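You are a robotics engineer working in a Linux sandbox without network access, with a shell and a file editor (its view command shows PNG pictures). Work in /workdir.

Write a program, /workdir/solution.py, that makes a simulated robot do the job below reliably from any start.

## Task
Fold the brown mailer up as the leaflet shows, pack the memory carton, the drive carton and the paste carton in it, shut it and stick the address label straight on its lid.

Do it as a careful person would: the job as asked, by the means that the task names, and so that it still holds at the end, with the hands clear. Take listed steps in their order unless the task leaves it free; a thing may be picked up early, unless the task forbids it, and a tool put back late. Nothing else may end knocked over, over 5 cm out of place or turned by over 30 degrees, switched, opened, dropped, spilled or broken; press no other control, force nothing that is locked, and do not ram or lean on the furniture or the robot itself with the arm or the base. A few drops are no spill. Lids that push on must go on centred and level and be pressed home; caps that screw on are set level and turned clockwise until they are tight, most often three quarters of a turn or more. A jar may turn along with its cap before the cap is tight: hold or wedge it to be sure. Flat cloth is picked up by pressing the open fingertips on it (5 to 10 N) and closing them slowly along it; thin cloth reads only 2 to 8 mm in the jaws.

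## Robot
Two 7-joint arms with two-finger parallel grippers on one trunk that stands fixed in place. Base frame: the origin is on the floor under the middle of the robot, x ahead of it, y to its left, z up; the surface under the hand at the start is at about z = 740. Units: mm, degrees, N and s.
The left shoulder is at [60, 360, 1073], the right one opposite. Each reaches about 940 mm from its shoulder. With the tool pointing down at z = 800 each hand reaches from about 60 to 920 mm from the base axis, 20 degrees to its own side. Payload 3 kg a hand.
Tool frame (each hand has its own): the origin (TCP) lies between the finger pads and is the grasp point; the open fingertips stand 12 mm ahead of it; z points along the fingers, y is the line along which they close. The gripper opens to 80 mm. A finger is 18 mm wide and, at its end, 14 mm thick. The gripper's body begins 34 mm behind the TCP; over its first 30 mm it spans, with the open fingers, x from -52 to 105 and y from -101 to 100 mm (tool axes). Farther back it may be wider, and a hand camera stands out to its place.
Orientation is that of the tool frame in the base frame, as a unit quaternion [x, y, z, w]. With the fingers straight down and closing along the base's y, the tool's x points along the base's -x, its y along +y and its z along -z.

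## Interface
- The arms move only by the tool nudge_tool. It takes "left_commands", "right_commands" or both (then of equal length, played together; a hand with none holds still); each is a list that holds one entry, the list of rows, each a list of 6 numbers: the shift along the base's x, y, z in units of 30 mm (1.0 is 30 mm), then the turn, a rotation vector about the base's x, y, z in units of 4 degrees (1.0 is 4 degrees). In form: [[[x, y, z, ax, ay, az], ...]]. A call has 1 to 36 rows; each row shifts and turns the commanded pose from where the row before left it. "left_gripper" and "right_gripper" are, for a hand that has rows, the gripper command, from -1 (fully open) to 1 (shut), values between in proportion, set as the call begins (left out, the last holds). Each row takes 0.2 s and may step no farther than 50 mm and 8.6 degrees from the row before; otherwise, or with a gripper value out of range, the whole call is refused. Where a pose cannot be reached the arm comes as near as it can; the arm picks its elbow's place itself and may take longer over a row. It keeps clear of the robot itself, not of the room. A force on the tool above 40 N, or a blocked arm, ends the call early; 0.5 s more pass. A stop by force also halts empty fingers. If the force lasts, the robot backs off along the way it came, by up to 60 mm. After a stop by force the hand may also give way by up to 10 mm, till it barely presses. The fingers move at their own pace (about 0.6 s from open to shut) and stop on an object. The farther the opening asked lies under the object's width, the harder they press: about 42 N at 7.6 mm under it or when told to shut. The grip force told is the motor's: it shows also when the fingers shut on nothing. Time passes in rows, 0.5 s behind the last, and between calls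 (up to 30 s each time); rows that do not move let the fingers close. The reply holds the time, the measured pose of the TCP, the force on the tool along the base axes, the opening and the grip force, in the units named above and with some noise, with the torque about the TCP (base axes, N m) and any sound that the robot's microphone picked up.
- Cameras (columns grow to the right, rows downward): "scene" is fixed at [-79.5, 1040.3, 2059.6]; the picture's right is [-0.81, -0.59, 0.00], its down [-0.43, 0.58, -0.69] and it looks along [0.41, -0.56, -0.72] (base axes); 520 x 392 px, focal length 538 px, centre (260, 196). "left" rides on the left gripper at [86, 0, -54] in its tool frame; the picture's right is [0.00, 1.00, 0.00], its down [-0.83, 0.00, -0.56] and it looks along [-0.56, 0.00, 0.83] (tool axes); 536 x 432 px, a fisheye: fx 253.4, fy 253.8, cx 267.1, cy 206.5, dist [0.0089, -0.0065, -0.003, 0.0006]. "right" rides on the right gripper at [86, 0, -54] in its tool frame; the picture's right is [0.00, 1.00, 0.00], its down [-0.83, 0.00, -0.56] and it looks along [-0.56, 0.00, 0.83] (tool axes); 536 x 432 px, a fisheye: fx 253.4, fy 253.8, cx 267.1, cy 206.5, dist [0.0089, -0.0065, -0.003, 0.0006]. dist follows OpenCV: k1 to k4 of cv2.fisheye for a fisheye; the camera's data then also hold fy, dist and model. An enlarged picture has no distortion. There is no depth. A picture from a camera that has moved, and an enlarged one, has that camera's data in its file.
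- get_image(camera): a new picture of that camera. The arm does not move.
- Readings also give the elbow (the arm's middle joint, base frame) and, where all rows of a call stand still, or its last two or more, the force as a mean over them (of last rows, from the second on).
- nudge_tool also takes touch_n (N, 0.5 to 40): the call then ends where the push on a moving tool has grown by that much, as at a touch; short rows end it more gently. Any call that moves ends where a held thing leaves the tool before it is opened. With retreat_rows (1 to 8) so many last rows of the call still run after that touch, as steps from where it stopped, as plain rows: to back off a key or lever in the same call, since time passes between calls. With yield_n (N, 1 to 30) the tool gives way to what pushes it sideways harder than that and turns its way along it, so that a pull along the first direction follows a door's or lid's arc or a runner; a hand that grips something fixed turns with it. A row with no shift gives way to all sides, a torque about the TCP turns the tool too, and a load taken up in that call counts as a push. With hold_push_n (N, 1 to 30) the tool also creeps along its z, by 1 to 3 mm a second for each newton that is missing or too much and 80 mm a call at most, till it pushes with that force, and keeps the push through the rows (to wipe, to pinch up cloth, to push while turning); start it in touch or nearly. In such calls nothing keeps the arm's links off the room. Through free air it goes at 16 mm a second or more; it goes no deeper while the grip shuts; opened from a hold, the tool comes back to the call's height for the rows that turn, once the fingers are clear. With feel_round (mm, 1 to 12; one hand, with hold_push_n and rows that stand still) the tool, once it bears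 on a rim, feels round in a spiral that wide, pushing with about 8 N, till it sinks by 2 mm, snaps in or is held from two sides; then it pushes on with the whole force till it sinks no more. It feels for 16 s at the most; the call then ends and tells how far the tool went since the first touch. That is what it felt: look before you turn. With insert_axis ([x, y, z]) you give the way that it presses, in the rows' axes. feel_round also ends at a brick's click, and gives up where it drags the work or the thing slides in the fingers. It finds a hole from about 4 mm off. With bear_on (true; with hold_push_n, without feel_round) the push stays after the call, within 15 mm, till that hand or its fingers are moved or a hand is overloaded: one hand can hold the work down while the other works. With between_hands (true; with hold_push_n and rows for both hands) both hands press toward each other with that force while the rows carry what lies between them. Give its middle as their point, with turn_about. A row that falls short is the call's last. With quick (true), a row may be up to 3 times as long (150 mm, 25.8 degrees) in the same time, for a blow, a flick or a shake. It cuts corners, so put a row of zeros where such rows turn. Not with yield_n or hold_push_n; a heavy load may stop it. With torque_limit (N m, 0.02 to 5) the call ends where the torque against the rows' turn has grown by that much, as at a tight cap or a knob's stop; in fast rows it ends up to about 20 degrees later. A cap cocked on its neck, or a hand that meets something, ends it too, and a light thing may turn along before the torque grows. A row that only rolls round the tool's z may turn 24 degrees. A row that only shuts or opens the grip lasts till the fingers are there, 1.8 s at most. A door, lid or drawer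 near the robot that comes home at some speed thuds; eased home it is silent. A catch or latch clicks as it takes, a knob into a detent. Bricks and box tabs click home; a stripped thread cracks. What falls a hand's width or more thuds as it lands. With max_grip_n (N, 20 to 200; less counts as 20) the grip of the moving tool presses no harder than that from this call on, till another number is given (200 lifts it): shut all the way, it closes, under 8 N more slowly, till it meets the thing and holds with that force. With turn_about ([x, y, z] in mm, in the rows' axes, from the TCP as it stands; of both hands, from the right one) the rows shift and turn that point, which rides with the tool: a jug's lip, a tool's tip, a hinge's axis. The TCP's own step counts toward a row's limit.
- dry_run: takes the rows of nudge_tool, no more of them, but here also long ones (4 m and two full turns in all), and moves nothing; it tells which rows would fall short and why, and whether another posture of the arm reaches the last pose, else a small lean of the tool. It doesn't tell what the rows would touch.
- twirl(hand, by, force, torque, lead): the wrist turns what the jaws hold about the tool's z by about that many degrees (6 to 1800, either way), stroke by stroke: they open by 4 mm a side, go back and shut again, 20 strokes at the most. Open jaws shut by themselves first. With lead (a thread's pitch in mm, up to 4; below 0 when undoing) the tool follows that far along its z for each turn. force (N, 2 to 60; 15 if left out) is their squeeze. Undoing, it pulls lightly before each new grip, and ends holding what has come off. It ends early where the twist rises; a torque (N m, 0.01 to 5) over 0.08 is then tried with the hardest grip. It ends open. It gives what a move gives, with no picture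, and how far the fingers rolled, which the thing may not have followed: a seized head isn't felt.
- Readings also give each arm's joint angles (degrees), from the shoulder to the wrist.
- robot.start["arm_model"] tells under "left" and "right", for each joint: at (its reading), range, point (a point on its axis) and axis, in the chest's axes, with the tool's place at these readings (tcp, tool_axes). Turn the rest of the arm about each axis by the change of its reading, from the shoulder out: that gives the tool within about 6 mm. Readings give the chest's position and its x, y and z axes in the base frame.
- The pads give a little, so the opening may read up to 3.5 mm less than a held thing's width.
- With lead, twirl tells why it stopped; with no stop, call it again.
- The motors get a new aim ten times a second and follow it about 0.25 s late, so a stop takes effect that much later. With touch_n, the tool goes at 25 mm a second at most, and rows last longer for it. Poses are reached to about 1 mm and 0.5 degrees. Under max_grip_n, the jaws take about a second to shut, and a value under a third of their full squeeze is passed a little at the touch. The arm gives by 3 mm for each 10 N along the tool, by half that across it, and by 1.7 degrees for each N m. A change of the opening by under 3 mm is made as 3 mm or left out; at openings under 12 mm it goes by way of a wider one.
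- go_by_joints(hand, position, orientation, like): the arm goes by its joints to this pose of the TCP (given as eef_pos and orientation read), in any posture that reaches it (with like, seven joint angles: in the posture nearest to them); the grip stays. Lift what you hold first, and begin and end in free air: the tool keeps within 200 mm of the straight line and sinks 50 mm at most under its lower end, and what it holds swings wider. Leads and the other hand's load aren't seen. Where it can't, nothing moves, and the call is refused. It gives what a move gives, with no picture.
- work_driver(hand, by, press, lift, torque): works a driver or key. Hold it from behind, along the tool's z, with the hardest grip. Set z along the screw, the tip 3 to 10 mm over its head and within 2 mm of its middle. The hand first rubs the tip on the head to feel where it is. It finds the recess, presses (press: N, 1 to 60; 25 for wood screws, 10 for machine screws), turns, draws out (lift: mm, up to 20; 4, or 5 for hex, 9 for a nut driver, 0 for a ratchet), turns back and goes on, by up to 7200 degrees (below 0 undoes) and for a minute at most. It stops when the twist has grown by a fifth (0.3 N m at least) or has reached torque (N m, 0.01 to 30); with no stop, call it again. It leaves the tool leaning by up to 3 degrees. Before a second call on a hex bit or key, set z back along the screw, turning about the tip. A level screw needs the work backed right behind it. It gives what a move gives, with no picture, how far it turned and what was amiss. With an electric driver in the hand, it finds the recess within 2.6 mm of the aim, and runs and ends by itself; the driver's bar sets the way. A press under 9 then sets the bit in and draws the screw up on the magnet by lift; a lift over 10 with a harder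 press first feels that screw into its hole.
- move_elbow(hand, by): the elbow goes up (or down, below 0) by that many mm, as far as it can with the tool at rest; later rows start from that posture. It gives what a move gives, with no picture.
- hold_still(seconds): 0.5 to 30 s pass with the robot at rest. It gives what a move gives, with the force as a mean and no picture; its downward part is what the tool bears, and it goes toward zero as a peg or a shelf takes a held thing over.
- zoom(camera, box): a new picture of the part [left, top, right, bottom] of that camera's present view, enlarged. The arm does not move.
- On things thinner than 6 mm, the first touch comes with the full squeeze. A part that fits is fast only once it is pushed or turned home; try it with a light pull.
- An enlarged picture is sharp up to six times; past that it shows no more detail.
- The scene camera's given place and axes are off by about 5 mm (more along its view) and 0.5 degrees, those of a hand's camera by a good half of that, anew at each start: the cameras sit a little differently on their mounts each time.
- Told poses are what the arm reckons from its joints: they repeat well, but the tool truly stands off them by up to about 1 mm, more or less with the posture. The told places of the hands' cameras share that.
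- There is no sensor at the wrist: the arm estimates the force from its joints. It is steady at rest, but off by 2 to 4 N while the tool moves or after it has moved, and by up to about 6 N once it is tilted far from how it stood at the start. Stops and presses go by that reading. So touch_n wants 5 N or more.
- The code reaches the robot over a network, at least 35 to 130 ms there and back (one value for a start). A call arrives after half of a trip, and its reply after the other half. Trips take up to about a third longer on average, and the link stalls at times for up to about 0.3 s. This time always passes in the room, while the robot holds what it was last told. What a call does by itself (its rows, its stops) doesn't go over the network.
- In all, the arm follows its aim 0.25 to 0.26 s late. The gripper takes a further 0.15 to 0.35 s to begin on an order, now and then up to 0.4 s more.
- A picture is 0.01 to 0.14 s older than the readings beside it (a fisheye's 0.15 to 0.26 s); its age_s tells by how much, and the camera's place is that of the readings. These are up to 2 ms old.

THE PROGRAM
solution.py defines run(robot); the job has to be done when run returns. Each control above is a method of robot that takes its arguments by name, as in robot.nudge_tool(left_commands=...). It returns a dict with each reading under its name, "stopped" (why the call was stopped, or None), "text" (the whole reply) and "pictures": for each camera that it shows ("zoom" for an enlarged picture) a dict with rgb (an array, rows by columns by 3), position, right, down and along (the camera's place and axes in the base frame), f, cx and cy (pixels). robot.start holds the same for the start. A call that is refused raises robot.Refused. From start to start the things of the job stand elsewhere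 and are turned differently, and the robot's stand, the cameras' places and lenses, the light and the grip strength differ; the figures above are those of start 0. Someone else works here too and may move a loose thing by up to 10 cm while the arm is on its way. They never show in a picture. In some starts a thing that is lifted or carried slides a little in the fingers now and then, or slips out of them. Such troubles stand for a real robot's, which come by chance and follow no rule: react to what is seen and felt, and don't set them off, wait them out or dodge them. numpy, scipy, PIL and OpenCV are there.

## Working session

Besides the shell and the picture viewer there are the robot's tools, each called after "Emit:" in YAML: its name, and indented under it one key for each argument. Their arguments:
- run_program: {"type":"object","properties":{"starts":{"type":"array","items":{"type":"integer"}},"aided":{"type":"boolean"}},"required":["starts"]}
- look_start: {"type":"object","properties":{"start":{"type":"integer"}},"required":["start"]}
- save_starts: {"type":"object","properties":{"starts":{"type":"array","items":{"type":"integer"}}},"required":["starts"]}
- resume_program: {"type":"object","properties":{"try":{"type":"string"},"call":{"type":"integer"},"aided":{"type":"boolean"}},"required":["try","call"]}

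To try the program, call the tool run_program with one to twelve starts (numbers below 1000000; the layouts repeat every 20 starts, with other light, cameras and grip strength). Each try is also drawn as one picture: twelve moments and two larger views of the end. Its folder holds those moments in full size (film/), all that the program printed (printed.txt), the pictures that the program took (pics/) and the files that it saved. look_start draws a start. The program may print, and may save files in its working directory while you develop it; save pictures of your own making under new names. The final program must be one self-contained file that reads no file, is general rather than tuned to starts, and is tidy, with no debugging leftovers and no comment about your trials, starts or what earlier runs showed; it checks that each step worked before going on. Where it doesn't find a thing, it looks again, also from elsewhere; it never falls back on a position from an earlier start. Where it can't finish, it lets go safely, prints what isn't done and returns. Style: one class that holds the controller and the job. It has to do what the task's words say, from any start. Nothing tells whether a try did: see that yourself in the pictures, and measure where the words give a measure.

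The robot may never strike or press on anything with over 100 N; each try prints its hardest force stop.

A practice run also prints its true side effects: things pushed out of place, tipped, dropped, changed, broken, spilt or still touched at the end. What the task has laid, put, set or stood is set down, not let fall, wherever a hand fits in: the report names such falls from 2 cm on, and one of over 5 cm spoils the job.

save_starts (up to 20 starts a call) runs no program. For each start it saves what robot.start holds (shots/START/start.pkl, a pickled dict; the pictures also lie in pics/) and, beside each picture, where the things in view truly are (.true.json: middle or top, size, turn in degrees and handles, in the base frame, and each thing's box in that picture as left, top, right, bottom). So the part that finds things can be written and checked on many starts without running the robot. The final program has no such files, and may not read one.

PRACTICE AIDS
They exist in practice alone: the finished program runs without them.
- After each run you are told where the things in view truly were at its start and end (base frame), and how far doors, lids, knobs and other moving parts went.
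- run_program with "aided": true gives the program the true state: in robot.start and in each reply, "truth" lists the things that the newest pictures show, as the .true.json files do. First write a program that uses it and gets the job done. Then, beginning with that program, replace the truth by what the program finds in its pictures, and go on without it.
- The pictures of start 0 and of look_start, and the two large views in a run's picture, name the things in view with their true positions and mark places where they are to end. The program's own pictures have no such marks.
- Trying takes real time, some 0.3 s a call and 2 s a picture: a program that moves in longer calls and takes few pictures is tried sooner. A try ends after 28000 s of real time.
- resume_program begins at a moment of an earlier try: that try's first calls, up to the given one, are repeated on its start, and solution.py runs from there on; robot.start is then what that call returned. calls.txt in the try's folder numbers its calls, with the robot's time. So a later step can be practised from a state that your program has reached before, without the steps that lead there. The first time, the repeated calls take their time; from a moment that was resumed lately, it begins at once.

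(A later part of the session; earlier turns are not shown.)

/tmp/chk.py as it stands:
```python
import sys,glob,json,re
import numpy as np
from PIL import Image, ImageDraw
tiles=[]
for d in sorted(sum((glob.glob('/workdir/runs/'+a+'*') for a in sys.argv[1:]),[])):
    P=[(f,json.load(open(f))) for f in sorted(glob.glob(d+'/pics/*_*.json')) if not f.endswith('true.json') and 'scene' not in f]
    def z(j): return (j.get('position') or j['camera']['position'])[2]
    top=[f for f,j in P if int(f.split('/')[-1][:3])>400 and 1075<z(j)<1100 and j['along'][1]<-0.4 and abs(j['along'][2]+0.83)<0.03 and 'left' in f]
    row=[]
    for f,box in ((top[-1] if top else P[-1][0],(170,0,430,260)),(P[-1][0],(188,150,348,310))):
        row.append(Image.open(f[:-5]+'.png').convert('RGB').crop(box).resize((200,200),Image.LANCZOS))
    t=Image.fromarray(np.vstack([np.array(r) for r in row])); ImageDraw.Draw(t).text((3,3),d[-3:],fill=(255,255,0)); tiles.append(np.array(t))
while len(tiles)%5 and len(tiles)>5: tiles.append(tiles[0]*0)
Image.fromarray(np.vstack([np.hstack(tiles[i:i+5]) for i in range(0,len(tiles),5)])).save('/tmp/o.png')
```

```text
truly, parts that move: brown mailer right inner wall turns from 90 (shut) to 0 (open) degrees: 0 at the start, 0 to 138.5 on the way, 94.9 at the end; brown mailer right wall top turns from 90 (shut) to 0 (open) degrees: 0 at the start, 0 to 88 on the way, 84.5 at the end; brown mailer left inner wall turns from 90 (shut) to 0 (open) degrees: 0 at the start, 0 to 135.8 on the way, 86 at the end; brown mailer right outer wall turns from 90 (shut) to 0 (open) degrees: -0 at the start, -0.1 to 90.5 on the way, 89.6 at the end; brown mailer left wall top turns from 90 (shut) to 0 (open) degrees: 0 at the start, -0.6 to 94.9 on the way, 93.4 at the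 end; brown mailer right front ear turns from 90 (shut) to 0 (open) degrees: -0 at the start, -45.1 to 153.1 on the way, 89.5 at the end; brown mailer left outer wall turns from 90 (shut) to 0 (open) degrees: -0 at the start, -0.9 to 90.7 on the way, 89.6 at the end; brown mailer left back ear turns from 90 (shut) to 0 (open) degrees: 0 at the start, -0.1 to 150.4 on the way, 89.5 at the end
The mailer is folded, packed, shut and labelled.

start 508: the program ran to its end; ended at 966 s after 593 calls; force stops 0; side effects: none; picture: runs/104_start508/film.png
truly, at the start (base frame, mm): brown mailer middle [343.0, -110.0, 741.0], turned -91.0 degrees; memory carton middle [429.0, -339.0, 748.0], turned -124.0 degrees; brown mailer inside top [347.0, -110.0, 743.0], turned -91.0 degrees; drive carton middle [545.0, -325.0, 748.0], turned -30.0 degrees; paste carton middle [668.0, -336.0, 748.0], turned -167.0 degrees; address label middle [511.0, 262.0, 815.0], turned -87.0 degrees; brown mailer left lid wing middle [524.0, 0.0, 741.0], turned to 0.0 degrees (shut 90.0, open 0.0); brown mailer left back ear middle [434.0, 9.0, 741.0], turned to 0.0 degrees (shut 90.0, open 0.0); brown mailer tuck flap middle [607.0, -113.0, 741.0], turned to -0.0 degrees (shut 90.0, open 0.0); brown mailer lid middle [522.0, -112.0, 741.0], turned to -0.0 degrees (shut 90.0, open 0.0); label feeder middle [552.0, 264.0, 777.0], turned -87.0 degrees; brown mailer back wall middle [433.0, -111.0, 741.0], turned to -0.0 degrees (shut 90.0, open 0.0); brown mailer left outer wall middle [345.0, 23.0, 741.0], turned to -0.0 degrees (shut 90.0, open 0.0); brown mailer left wall top middle [345.0, 60.0, 741.0], turned to 0.0 degrees (shut 90.0, open 0.0); brown mailer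 left inner wall middle [346.0, 97.0, 741.0], turned to 0.0 degrees (shut 90.0, open 0.0); leaflet middle [872.0, -58.0, 873.0], turned -88.0 degrees
truly, at the end (base frame, mm): address label middle [493.0, -77.0, 809.0], turned -85.0 degrees; brown mailer left wall top middle [484.0, 36.0, 809.0], turned to 92.6 degrees (shut 90.0, open 0.0); brown mailer right wall top middle [502.0, -153.0, 810.0], turned to 86.6 degrees (shut 90.0, open 0.0); label feeder middle [551.0, 264.0, 777.0], turned -87.0 degrees; brown mailer left outer wall middle [484.0, 39.0, 776.0], turned to 89.6 degrees (shut 90.0, open 0.0); brown mailer right outer wall middle [502.0, -157.0, 776.0], turned to 89.6 degrees (shut 90.0, open 0.0); brown mailer left inner wall middle [484.0, 32.0, 776.0], turned to 86.8 degrees (shut 90.0, open 0.0); brown mailer right inner wall middle [502.0, -150.0, 776.0], turned to 92.7 degrees (shut 90.0, open 0.0); brown mailer lid middle [493.0, -59.0, 807.0], turned to 91.5 degrees (shut 90.0, open 0.0); brown mailer front wall middle [436.0, -64.0, 775.0], turned to 89.4 degrees (shut 90.0, open 0.0); blue memory module middle [572.0, 405.0, 753.0], turned -90.0 degrees; red wireless card middle [629.0, 412.0, 753.0], turned -90.0 degrees; purple usb board middle [686.0, 394.0, 755.0], turned -90.0 degrees; card rest middle [632.0, 452.0, 745.0], turned -90.0 degrees; yellow clock cell middle [686.0, 452.0, 753.0], turned -90.0 degrees
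truly, parts that move: brown mailer left lid wing turns from 90 (shut) to 0 (open) degrees: 0 at the start, -0.6 to 159.4 on the way, 89.1 at the end; brown mailer left back ear turns from 90 (shut) to 0 (open) degrees: 0 at the start, 0 to 150.2 on the way, 89.5 at the end; brown mailer tuck flap turns from 90 (shut) to 0 (open) degrees: -0 at the start, -0.4 to 127 on the way, 88.1 at the end; brown mailer lid turns from 90 (shut) to 0 (open) degrees: -0 at the start, -2.5 to 91.5 on the way, 91.5 at the end; brown mailer back wall turns from 90 (shut) to 0 (open) degrees: -0 at the start, -0 to 91.1 on the way, 90.9 at the end; brown mailer left outer wall turns from 90 (shut) to 0 (open) degrees: -0 at the start, -0.8 to 90.8 on the way, 89.6 at the end; brown mailer left wall top turns from 90 (shut) to 0 (open) degrees: 0 at the start, -0.6 to 94.1 on the way, 92.6 at the end; brown mailer left inner wall turns from 90 (shut) to 0 (open) degrees: 0 at the start, 0 to 135.7 on the way, 86.8 at the end
The mailer is folded, packed, shut and labelled.

start 510: the program ran to its end; ended at 1034 s after 618 calls; force stops 0; side effects: none; picture: runs/104_start510/film.png
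truly, at the start (base frame, mm): brown mailer middle [411.0, 52.0, 741.0], turned -72.0 degrees; memory carton middle [357.0, -206.0, 748.0], turned -11.0 degrees; brown mailer inside top [415.0, 54.0, 743.0], turned -72.0 degrees; drive carton middle [680.0, -171.0, 748.0], turned 90.0 degrees; paste carton middle [574.0, -221.0, 748.0], turned 108.0 degrees; address label middle [618.0, 322.0, 815.0], turned -56.0 degrees; label feeder middle [652.0, 344.0, 777.0], turned -56.0 degrees; brown mailer right inner wall middle [476.0, -144.0, 741.0], turned to 0.0 degrees (shut 90.0, open 0.0); brown mailer left lid wing middle [547.0, 215.0, 741.0], turned to 0.0 degrees (shut 90.0, open 0.0); brown mailer right wall top middle [464.0, -109.0, 741.0], turned to 0.0 degrees (shut 90.0, open 0.0); brown mailer right outer wall middle [453.0, -74.0, 741.0], turned to -0.0 degrees (shut 90.0, open 0.0); brown mailer tuck flap middle [663.0, 135.0, 741.0], turned to -0.0 degrees (shut 90.0, open 0.0); brown mailer right front ear middle [364.0, -90.0, 741.0], turned to -0.0 degrees (shut 90.0, open 0.0); brown mailer lid middle [582.0, 108.0, 741.0], turned to -0.0 degrees (shut 90.0, open 0.0); brown mailer left back ear middle [459.0, 194.0, 741.0], turned to 0.0 degrees (shut 90.0, open 0.0); brown mailer right back ear middle [534.0, -34.0, 741.0], turned to 0.0 degrees (shut 90.0, open 0.0)
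truly, at the end (base frame, mm): address label middle [498.0, -19.0, 809.0], turned -83.0 degrees; brown mailer left wall top middle [485.0, 95.0, 809.0], turned to 93.2 degrees (shut 90.0, open 0.0); brown mailer right wall top middle [506.0, -94.0, 810.0], turned to 84.9 degrees (shut 90.0, open 0.0); brown mailer left outer wall middle [485.0, 98.0, 776.0], turned to 89.6 degrees (shut 90.0, open 0.0); brown mailer right outer wall middle [507.0, -98.0, 776.0], turned to 89.6 degrees (shut 90.0, open 0.0); brown mailer left inner wall middle [486.0, 91.0, 776.0], turned to 86.2 degrees (shut 90.0, open 0.0); brown mailer right inner wall middle [506.0, -90.0, 777.0], turned to 94.5 degrees (shut 90.0, open 0.0); label feeder middle [651.0, 344.0, 777.0], turned -57.0 degrees; brown mailer lid middle [496.0, 0.0, 807.0], turned to 91.5 degrees (shut 90.0, open 0.0); brown mailer front wall middle [439.0, -6.0, 775.0], turned to 89.4 degrees (shut 90.0, open 0.0); blue memory module middle [572.0, 505.0, 753.0], turned -90.0 degrees; red wireless card middle [629.0, 512.0, 753.0], turned -90.0 degrees; purple usb board middle [686.0, 494.0, 755.0], turned -90.0 degrees; card rest middle [632.0, 552.0, 745.0], turned -90.0 degrees; blue memory module middle [572.0, 599.0, 753.0], turned -90.0 degrees
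truly, parts that move: brown mailer right inner wall turns from 90 (shut) to 0 (open) degrees: 0 at the start, 0 to 137.6 on the way, 94.5 at the end; brown mailer left lid wing turns from 90 (shut) to 0 (open) degrees: 0 at the start, -1.8 to 157.6 on the way, 89.1 at the end; brown mailer right wall top turns from 90 (shut) to 0 (open) degrees: 0 at the start, -0.1 to 88.3 on the way, 84.9 at the end; brown mailer right outer wall turns from 90 (shut) to 0 (open) degrees: -0 at the start, -0 to 90.5 on the way, 89.6 at the end; brown mailer tuck flap turns from 90 (shut) to 0 (open) degrees: -0 at the start, -0.1 to 128.1 on the way, 88.1 at the end; brown mailer right front ear turns from 90 (shut) to 0 (open) degrees: -0 at the start, -42.3 to 153.8 on the way, 89.5 at the end; brown mailer lid turns from 90 (shut) to 0 (open) degrees: -0 at the start, -2.5 to 91.5 on the way, 91.5 at the end; brown mailer left back ear turns from 90 (shut) to 0 (open) degrees: 0 at the start, 0 to 148.7 on the way, 89.5 at the end
Trying again to move the memory carton aside: the memory carton is not in the jaws
The mailer is folded, packed, shut and labelled.

start 511: the program ran to its end; ended at 870 s after 552 calls; force stops 1, the hardest at 40 N; side effects: none; picture: runs/104_start511/film.png
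truly, at the start (base frame, mm): brown mailer middle [428.0, 93.0, 741.0], turned -80.0 degrees; memory carton middle [384.0, -212.0, 748.0], turned 17.0 degrees; brown mailer inside top [431.0, 93.0, 743.0], turned -80.0 degrees; drive carton middle [577.0, -258.0, 748.0], turned 14.0 degrees; paste carton middle [723.0, -181.0, 748.0], turned 47.0 degrees; address label middle [685.0, 341.0, 815.0], turned -119.0 degrees; brown mailer right inner wall middle [465.0, -111.0, 741.0], turned to 0.0 degrees (shut 90.0, open 0.0); brown mailer left back ear middle [493.0, 227.0, 741.0], turned to 0.0 degrees (shut 90.0, open 0.0); brown mailer left lid wing middle [584.0, 235.0, 741.0], turned to 0.0 degrees (shut 90.0, open 0.0); brown mailer right wall top middle [458.0, -75.0, 741.0], turned to 0.0 degrees (shut 90.0, open 0.0); brown mailer back wall middle [517.0, 109.0, 741.0], turned to -0.0 degrees (shut 90.0, open 0.0); brown mailer left outer wall middle [404.0, 223.0, 741.0], turned to -0.0 degrees (shut 90.0, open 0.0); brown mailer lid middle [604.0, 125.0, 741.0], turned to -0.0 degrees (shut 90.0, open 0.0); brown mailer left wall top middle [397.0, 260.0, 741.0], turned to 0.0 degrees (shut 90.0, open 0.0); brown mailer right back ear middle [537.0, -9.0, 741.0], turned to 0.0 degrees (shut 90.0, open 0.0); brown mailer right outer wall middle [452.0, -38.0, 741.0], turned to -0.0 degrees (shut 90.0, open 0.0)
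truly, at the end (base frame, mm): address label middle [489.0, -6.0, 809.0], turned -86.0 degrees; brown mailer left wall top middle [481.0, 109.0, 809.0], turned to 93.7 degrees (shut 90.0, open 0.0); brown mailer right wall top middle [494.0, -81.0, 810.0], turned to 86.9 degrees (shut 90.0, open 0.0); brown mailer left outer wall middle [481.0, 113.0, 776.0], turned to 89.6 degrees (shut 90.0, open 0.0); brown mailer left inner wall middle [482.0, 105.0, 776.0], turned to 85.6 degrees (shut 90.0, open 0.0); brown mailer right outer wall middle [494.0, -84.0, 776.0], turned to 89.6 degrees (shut 90.0, open 0.0); brown mailer right inner wall middle [493.0, -77.0, 776.0], turned to 92.5 degrees (shut 90.0, open 0.0); brown mailer lid middle [488.0, 14.0, 807.0], turned to 91.5 degrees (shut 90.0, open 0.0); brown mailer front wall middle [431.0, 11.0, 775.0], turned to 89.4 degrees (shut 90.0, open 0.0); label feeder middle [720.0, 321.0, 777.0], turned -119.0 degrees; blue memory module middle [622.0, 505.0, 753.0], turned -90.0 degrees; red wireless card middle [679.0, 512.0, 753.0], turned -90.0 degrees; purple usb board middle [736.0, 494.0, 755.0], turned -90.0 degrees; card rest middle [682.0, 552.0, 745.0], turned -90.0 degrees; blue memory module middle [622.0, 599.0, 753.0], turned -90.0 degrees
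truly, parts that move: brown mailer right inner wall turns from 90 (shut) to 0 (open) degrees: 0 at the start, 0 to 136.2 on the way, 92.5 at the end; brown mailer left back ear turns from 90 (shut) to 0 (open) degrees: 0 at the start, 0 to 149.8 on the way, 89.5 at the end; brown mailer left lid wing turns from 90 (shut) to 0 (open) degrees: 0 at the start, -0.7 to 156.9 on the way, 89.1 at the end; brown mailer right wall top turns from 90 (shut) to 0 (open) degrees: 0 at the start, 0 to 89.6 on the way, 86.9 at the end; brown mailer back wall turns from 90 (shut) to 0 (open) degrees: -0 at the start, -0 to 91.1 on the way, 90.9 at the end; brown mailer left outer wall turns from 90 (shut) to 0 (open) degrees: -0 at the start, -1.2 to 90.5 on the way, 89.6 at the end; brown mailer lid turns from 90 (shut) to 0 (open) degrees: -0 at the start, -2.1 to 91.5 on the way, 91.5 at the end; brown mailer left wall top turns from 90 (shut) to 0 (open) degrees: 0 at the start, -0.5 to 94.9 on the way, 93.7 at the end
The mailer is folded, packed, shut and labelled.

start 512: the program ran to its end; ended at 959 s after 596 calls; force stops 1, the hardest at 40 N; side effects: none; picture: runs/104_start512/film.png
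truly, at the start (base frame, mm): brown mailer middle [427.0, 105.0, 741.0], turned -89.0 degrees; memory carton middle [746.0, -101.0, 748.0], turned 152.0 degrees; brown mailer inside top [431.0, 105.0, 743.0], turned -89.0 degrees; drive carton middle [558.0, -110.0, 748.0], turned 0.0 degrees; paste carton middle [341.0, -124.0, 748.0], turned -93.0 degrees; address label middle [651.0, 345.0, 815.0], turned -95.0 degrees; brown mailer left outer wall middle [423.0, 238.0, 741.0], turned to -0.0 degrees (shut 90.0, open 0.0); brown mailer left wall top middle [422.0, 275.0, 741.0], turned to 0.0 degrees (shut 90.0, open 0.0); brown mailer left back ear middle [512.0, 227.0, 741.0], turned to 0.0 degrees (shut 90.0, open 0.0); brown mailer left inner wall middle [421.0, 312.0, 741.0], turned to 0.0 degrees (shut 90.0, open 0.0); brown mailer left front ear middle [334.0, 223.0, 741.0], turned to -0.0 degrees (shut 90.0, open 0.0); brown mailer back wall middle [517.0, 107.0, 741.0], turned to -0.0 degrees (shut 90.0, open 0.0); brown mailer left lid wing middle [603.0, 222.0, 741.0], turned to 0.0 degrees (shut 90.0, open 0.0); brown mailer front wall middle [336.0, 103.0, 741.0], turned to 0.0 degrees (shut 90.0, open 0.0); brown mailer lid middle [606.0, 110.0, 741.0], turned to -0.0 degrees (shut 90.0, open 0.0); label feeder middle [692.0, 341.0, 777.0], turned -95.0 degrees
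truly, at the end (base frame, mm): address label middle [499.0, -13.0, 809.0], turned -84.0 degrees; brown mailer left wall top middle [487.0, 101.0, 809.0], turned to 93.1 degrees (shut 90.0, open 0.0); brown mailer right wall top middle [509.0, -88.0, 810.0], turned to 84.3 degrees (shut 90.0, open 0.0); brown mailer left outer wall middle [486.0, 104.0, 776.0], turned to 89.6 degrees (shut 90.0, open 0.0); brown mailer left lid wing middle [489.0, 93.0, 782.0], turned to 89.1 degrees (shut 90.0, open 0.0); brown mailer right outer wall middle [510.0, -91.0, 776.0], turned to 89.6 degrees (shut 90.0, open 0.0); brown mailer left inner wall middle [487.0, 97.0, 776.0], turned to 86.3 degrees (shut 90.0, open 0.0); brown mailer right lid wing middle [510.0, -80.0, 782.0], turned to 89.2 degrees (shut 90.0, open 0.0); brown mailer right inner wall middle [509.0, -84.0, 777.0], turned to 95.1 degrees (shut 90.0, open 0.0); brown mailer lid middle [499.0, 6.0, 807.0], turned to 91.5 degrees (shut 90.0, open 0.0); brown mailer front wall middle [442.0, 0.0, 775.0], turned to 89.4 degrees (shut 90.0, open 0.0); label feeder middle [692.0, 341.0, 777.0], turned -95.0 degrees; blue memory module middle [622.0, 555.0, 753.0], turned -90.0 degrees; red wireless card middle [679.0, 562.0, 753.0], turned -90.0 degrees
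truly, parts that move: brown mailer left outer wall turns from 90 (shut) to 0 (open) degrees: -0 at the start, -1.5 to 90.4 on the way, 89.6 at the end; brown mailer left wall top turns from 90 (shut) to 0 (open) degrees: 0 at the start, -1.5 to 94.5 on the way, 93.1 at the end; brown mailer left back ear turns from 90 (shut) to 0 (open) degrees: 0 at the start, -0.1 to 149.4 on the way, 89.5 at the end; brown mailer left inner wall turns from 90 (shut) to 0 (open) degrees: 0 at the start, 0 to 135.9 on the way, 86.3 at the end; brown mailer left front ear turns from 90 (shut) to 0 (open) degrees: -0 at the start, -17 to 153.2 on the way, 89.5 at the end; brown mailer back wall turns from 90 (shut) to 0 (open) degrees: -0 at the start, -0 to 91.1 on the way, 90.9 at the end; brown mailer left lid wing turns from 90 (shut) to 0 (open) degrees: 0 at the start, -1 to 158.7 on the way, 89.1 at the end; brown mailer front wall turns from 90 (shut) to 0 (open) degrees: 0 at the start, 0 to 152.6 on the way, 89.4 at the end
The mailer is folded, packed, shut and labelled.

start 515: the program ran to its end; ended at 1017 s after 650 calls; force stops 0; side effects: none; picture: runs/104_start515/film.png
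truly, at the start (base frame, mm): brown mailer middle [480.0, 71.0, 741.0], turned -92.0 degrees; memory carton middle [440.0, -234.0, 748.0], turned -49.0 degrees; brown mailer inside top [484.0, 70.0, 743.0], turned -92.0 degrees; drive carton middle [635.0, -232.0, 748.0], turned -8.0 degrees; paste carton middle [648.0, -135.0, 748.0], turned -16.0 degrees; address label middle [634.0, 307.0, 815.0], turned -69.0 degrees; label feeder middle [671.0, 321.0, 777.0], turned -69.0 degrees; brown mailer left back ear middle [573.0, 188.0, 741.0], turned to 0.0 degrees (shut 90.0, open 0.0); brown mailer left lid wing middle [663.0, 177.0, 741.0], turned to 0.0 degrees (shut 90.0, open 0.0); brown mailer left inner wall middle [486.0, 277.0, 741.0], turned to 0.0 degrees (shut 90.0, open 0.0); brown mailer left wall top middle [485.0, 240.0, 741.0], turned to 0.0 degrees (shut 90.0, open 0.0); brown mailer left outer wall middle [484.0, 203.0, 741.0], turned to -0.0 degrees (shut 90.0, open 0.0); brown mailer back wall middle [571.0, 68.0, 741.0], turned to -0.0 degrees (shut 90.0, open 0.0); brown mailer lid middle [660.0, 65.0, 741.0], turned to -0.0 degrees (shut 90.0, open 0.0); brown mailer left front ear middle [395.0, 193.0, 741.0], turned to -0.0 degrees (shut 90.0, open 0.0); blue memory module middle [622.0, 505.0, 753.0], turned -90.0 degrees
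truly, at the end (base frame, mm): address label middle [490.0, -21.0, 809.0], turned -84.0 degrees; brown mailer left wall top middle [481.0, 92.0, 810.0], turned to 87.8 degrees (shut 90.0, open 0.0); brown mailer right wall top middle [500.0, -98.0, 810.0], turned to 84.5 degrees (shut 90.0, open 0.0); brown mailer left outer wall middle [481.0, 95.0, 776.0], turned to 89.6 degrees (shut 90.0, open 0.0); brown mailer right outer wall middle [500.0, -101.0, 776.0], turned to 89.6 degrees (shut 90.0, open 0.0); brown mailer left inner wall middle [482.0, 88.0, 776.0], turned to 91.6 degrees (shut 90.0, open 0.0); brown mailer right inner wall middle [499.0, -94.0, 777.0], turned to 94.9 degrees (shut 90.0, open 0.0); brown mailer lid middle [491.0, -3.0, 807.0], turned to 91.5 degrees (shut 90.0, open 0.0); label feeder middle [671.0, 321.0, 777.0], turned -69.0 degrees; brown mailer front wall middle [434.0, -8.0, 775.0], turned to 89.4 degrees (shut 90.0, open 0.0); blue memory module middle [622.0, 505.0, 753.0], turned -90.0 degrees; red wireless card middle [679.0, 512.0, 753.0], turned -90.0 degrees; purple usb board middle [736.0, 494.0, 755.0], turned -90.0 degrees; card rest middle [682.0, 552.0, 745.0], turned -90.0 degrees; blue memory module middle [622.0, 599.0, 753.0], turned -90.0 degrees
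truly, parts that move: brown mailer left back ear turns from 90 (shut) to 0 (open) degrees: 0 at the start, -0.1 to 149.7 on the way, 89.5 at the end; brown mailer left lid wing turns from 90 (shut) to 0 (open) degrees: 0 at the start, -1.4 to 159.4 on the way, 89.1 at the end; brown mailer left inner wall turns from 90 (shut) to 0 (open) degrees: 0 at the start, -1 to 111 on the way, 91.6 at the end; brown mailer left wall top turns from 90 (shut) to 0 (open) degrees: 0 at the start, -0.5 to 95.5 on the way, 87.8 at the end; brown mailer left outer wall turns from 90 (shut) to 0 (open) degrees: -0 at the start, -1.3 to 90.4 on the way, 89.6 at the end; brown mailer back wall turns from 90 (shut) to 0 (open) degrees: -0 at the start, -0 to 91.1 on the way, 90.9 at the end; brown mailer lid turns from 90 (shut) to 0 (open) degrees: -0 at the start, -1.9 to 91.5 on the way, 91.5 at the end; brown mailer left front ear turns from 90 (shut) to 0 (open) degrees: -0 at the start, -15.6 to 153.8 on the way, 89.5 at the end
Trying again to fold the left wall: the left wall has not latched
The mailer is folded, packed, shut and labelled.

start 517: the program ran to its end; ended at 876 s after 555 calls; force stops 0; side effects: none; picture: runs/104_start517/film.png
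truly, at the start (base frame, mm): brown mailer middle [495.0, -38.0, 741.0], turned -78.0 degrees; memory carton middle [369.0, -293.0, 748.0], turned -94.0 degrees; brown mailer inside top [499.0, -38.0, 743.0], turned -78.0 degrees; drive carton middle [476.0, -337.0, 748.0], turned -151.0 degrees; paste carton middle [663.0, -260.0, 748.0], turned 66.0 degrees; address label middle [676.0, 228.0, 815.0], turned -126.0 degrees; brown mailer left wall top middle [460.0, 128.0, 741.0], turned to 0.0 degrees (shut 90.0, open 0.0); brown mailer left inner wall middle [452.0, 164.0, 741.0], turned to 0.0 degrees (shut 90.0, open 0.0); brown mailer left back ear middle [557.0, 98.0, 741.0], turned to 0.0 degrees (shut 90.0, open 0.0); brown mailer left outer wall middle [467.0, 91.0, 741.0], turned to -0.0 degrees (shut 90.0, open 0.0); brown mailer right inner wall middle [538.0, -241.0, 741.0], turned to 0.0 degrees (shut 90.0, open 0.0); brown mailer left lid wing middle [647.0, 108.0, 741.0], turned to 0.0 degrees (shut 90.0, open 0.0); brown mailer right wall top middle [530.0, -205.0, 741.0], turned to 0.0 degrees (shut 90.0, open 0.0); label feeder middle [709.0, 204.0, 777.0], turned -126.0 degrees; brown mailer left front ear middle [383.0, 61.0, 741.0], turned to -0.0 degrees (shut 90.0, open 0.0); brown mailer right front ear middle [433.0, -174.0, 741.0], turned to -0.0 degrees (shut 90.0, open 0.0)
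truly, at the end (base frame, mm): address label middle [497.0, -28.0, 809.0], turned -84.0 degrees; brown mailer left wall top middle [487.0, 87.0, 809.0], turned to 92.8 degrees (shut 90.0, open 0.0); brown mailer right wall top middle [507.0, -103.0, 810.0], turned to 85.3 degrees (shut 90.0, open 0.0); brown mailer left outer wall middle [487.0, 90.0, 776.0], turned to 89.6 degrees (shut 90.0, open 0.0); brown mailer right outer wall middle [507.0, -106.0, 776.0], turned to 89.6 degrees (shut 90.0, open 0.0); brown mailer left inner wall middle [488.0, 83.0, 776.0], turned to 86.6 degrees (shut 90.0, open 0.0); brown mailer right inner wall middle [506.0, -99.0, 777.0], turned to 94.0 degrees (shut 90.0, open 0.0); brown mailer lid middle [497.0, -8.0, 807.0], turned to 91.5 degrees (shut 90.0, open 0.0); brown mailer front wall middle [440.0, -14.0, 775.0], turned to 89.4 degrees (shut 90.0, open 0.0); blue memory module middle [622.0, 405.0, 753.0], turned -90.0 degrees; label feeder middle [709.0, 204.0, 777.0], turned -126.0 degrees; red wireless card middle [679.0, 412.0, 753.0], turned -90.0 degrees; blue memory module middle [622.0, 499.0, 753.0], turned -90.0 degrees; card rest middle [682.0, 452.0, 745.0], turned -90.0 degrees; purple usb board middle [736.0, 394.0, 755.0], turned -90.0 degrees; black storage card middle [679.0, 502.0, 753.0], turned -90.0 degrees
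truly, parts that move: brown mailer left wall top turns from 90 (shut) to 0 (open) degrees: 0 at the start, -0.5 to 94.3 on the way, 92.8 at the end; brown mailer left inner wall turns from 90 (shut) to 0 (open) degrees: 0 at the start, 0 to 137.1 on the way, 86.6 at the end; brown mailer left back ear turns from 90 (shut) to 0 (open) degrees: 0 at the start, -0.1 to 148.8 on the way, 89.5 at the end; brown mailer left outer wall turns from 90 (shut) to 0 (open) degrees: -0 at the start, -0.9 to 90.5 on the way, 89.6 at the end; brown mailer right inner wall turns from 90 (shut) to 0 (open) degrees: 0 at the start, 0 to 138.9 on the way, 94 at the end; brown mailer left lid wing turns from 90 (shut) to 0 (open) degrees: 0 at the start, -0.6 to 159.5 on the way, 89.2 at the end; brown mailer right wall top turns from 90 (shut) to 0 (open) degrees: 0 at the start, -1.4 to 89.2 on the way, 85.3 at the end; brown mailer left front ear turns from 90 (shut) to 0 (open) degrees: -0 at the start, -14.6 to 153.6 on the way, 89.5 at the end
The mailer is folded, packed, shut and labelled.
```

```bash
cd /workdir && python /tmp/chk.py 104 && python - <<'E'
import numpy as np
# label (x,y,yaw), front wall, lid middle, left/right outer wall: true end places from run 104
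D={518:((467,-7,-87),(469,12),(465,110),(471,-87)),538:((470,-7,-89),(471,9),(468,108),(472,-89)),502:((492,-8,-86),(493,12),(485,110),(499,-86)),
503:((483,-5,-82),(482,15),(469,113),(493,-83)),504:((495,-5,-84),(494,14),(483,111),(504,-84)),507:((496,-9,-85),(495,11),(485,109),(505,-87)),
508:((493,-77,-85),(493,-59),(484,39),(502,-157)),510:((498,-19,-83),(496,0),(485,98),(507,-98)),511:((489,-6,-86),(488,14),(481,113),(494,-84)),
512:((499,-13,-84),(499,6),(486,104),(510,-91)),515:((490,-21,-84),(491,-3),(481,95),(500,-101)),517:((497,-28,-84),(497,-8),(487,90),(507,-106))}
for k,(l,m,a,b) in D.items():
    h=np.degrees(np.arctan2(b[1]-a[1],b[0]-a[0])); t=np.radians(h+90); d=np.subtract(l[:2],m)
    print(k,'skew %.1f'%(l[2]-h),'u %.1f v %.1f'%(d@[np.cos(t),np.sin(t)],d@[-np.sin(t),np.cos(t)]))
E
```

```text
518 skew 1.3 u -2.6 v -18.9
538 skew -0.2 u -1.3 v -16.0
502 skew -0.1 u -2.4 v -19.9
503 skew 1.0 u -1.4 v -20.0
504 skew -0.1 u -1.0 v -19.0
507 skew -0.8 u -1.0 v -20.0
508 skew -0.2 u -1.6 v -17.9
510 skew 0.6 u -0.1 v -19.1
511 skew 0.2 u -0.3 v -20.0
512 skew -1.0 u -2.3 v -18.9
515 skew 0.5 u -2.7 v -17.8
517 skew 0.2 u -2.0 v -19.9
```

View /tmp/o.png

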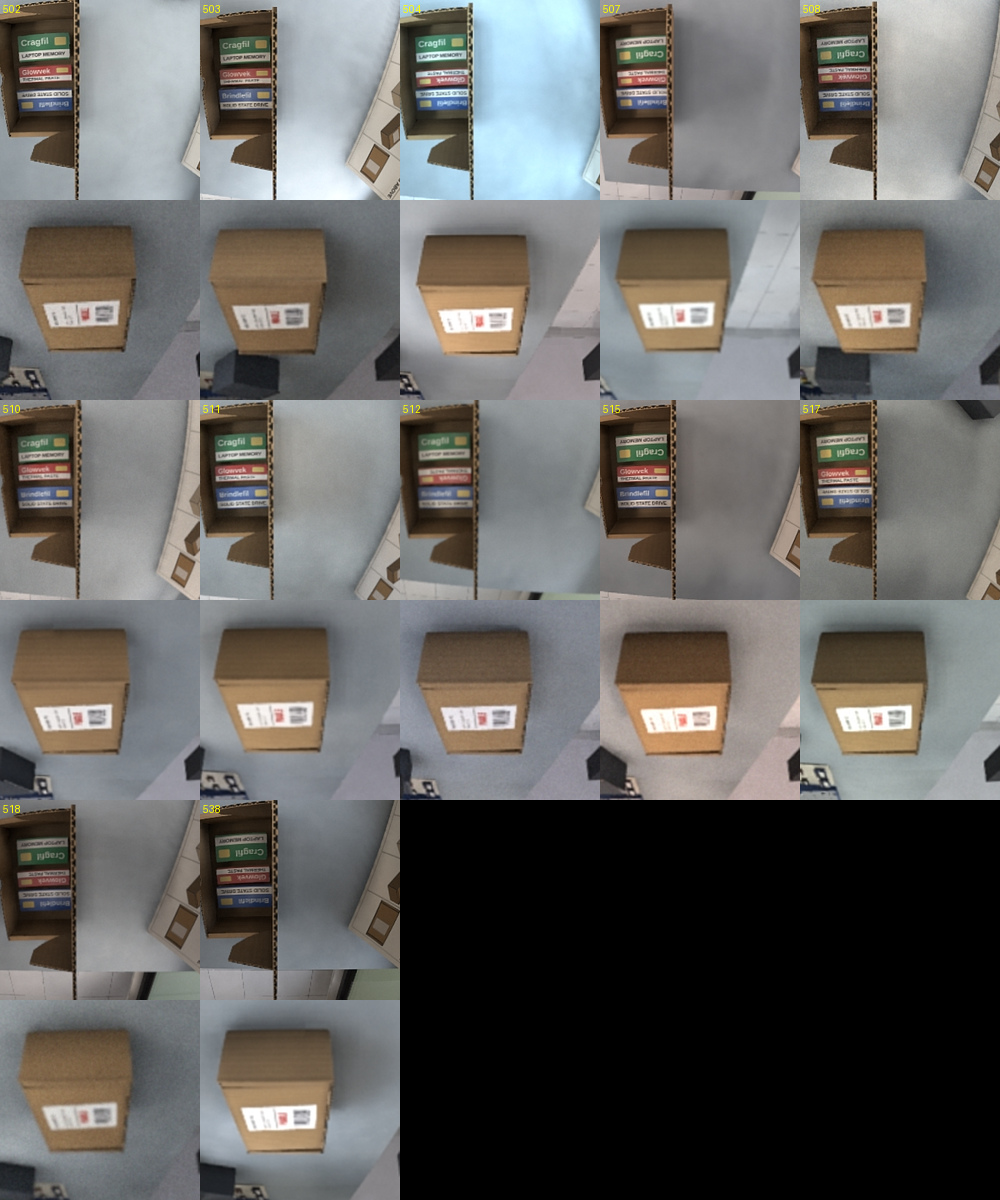

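```bash
cd /workdir && cmp solution.py v5_final.py && echo same; grep -nE "open\(|pickle|truth|import |print\(|TODO|debug|aided|trial" solution.py; grep -c "^class " solution.py; grep -n "^ *#" solution.py | cut -c1-150
```

```text
same
7:import itertools
8:import re
10:import cv2
11:import numpy as np
12:from scipy import ndimage
13:from scipy.spatial.transform import Rotation
506:            def misses(trial):
507:                return np.concatenate([(self.project(view, np.vstack(shape(trial, view))[keep]) * normals).sum(1) - aims
1647:                print(f'Trying again to {what}: {error}')
1685:                print(f'Gave up: {error}. Not done: ' + '; '.join(entry[0] for entry in steps[index:]) + '.')
1689:                    print(f'The hands could not be cleared: {error}')
1691:        print('The mailer is folded, packed, shut and labelled.')
1
89:# name: parent, a point of the crease, the crease's axis, outline on the flat blank
106:# How a flat flap on the left is lifted by its edge: the point of its crease, the bearing and distance of the
107:# edge from there, the bearing of the camera, the hand's lean, and how far it moves aside after the first lift.
118:# name: size, its v in the box, and the roll that keeps the outer finger off the wall
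123:# Postures of a resting arm: the camera's bearing and the lean of the left hand, and the joint angles. With the
124:# elbow out for work from above and up for work from the side, the arms keep clear of each other and of their stops.
137:# In the mailer's frame: the blank, where the hands' bodies and the fingers come down to the height of the
138:# feeder and of a carton, and where the box and its upright lid keep a hand from a carton.
144:# Places (u, v) of a working wrist, how far they should be from its shoulder, and how much that counts.
167:    # ---- Controller ----
334:    # ---- Pictures ----
672:    # ---- Room to work ----
779:    # ---- Poses on the mailer ----
863:    # ---- Holding the mailer ----
936:    # ---- Folding ----
1215:    # ---- Cartons ----
1357:    # ---- Shutting ----
1467:    # ---- Label ----
1578:    # ---- The job ----
```

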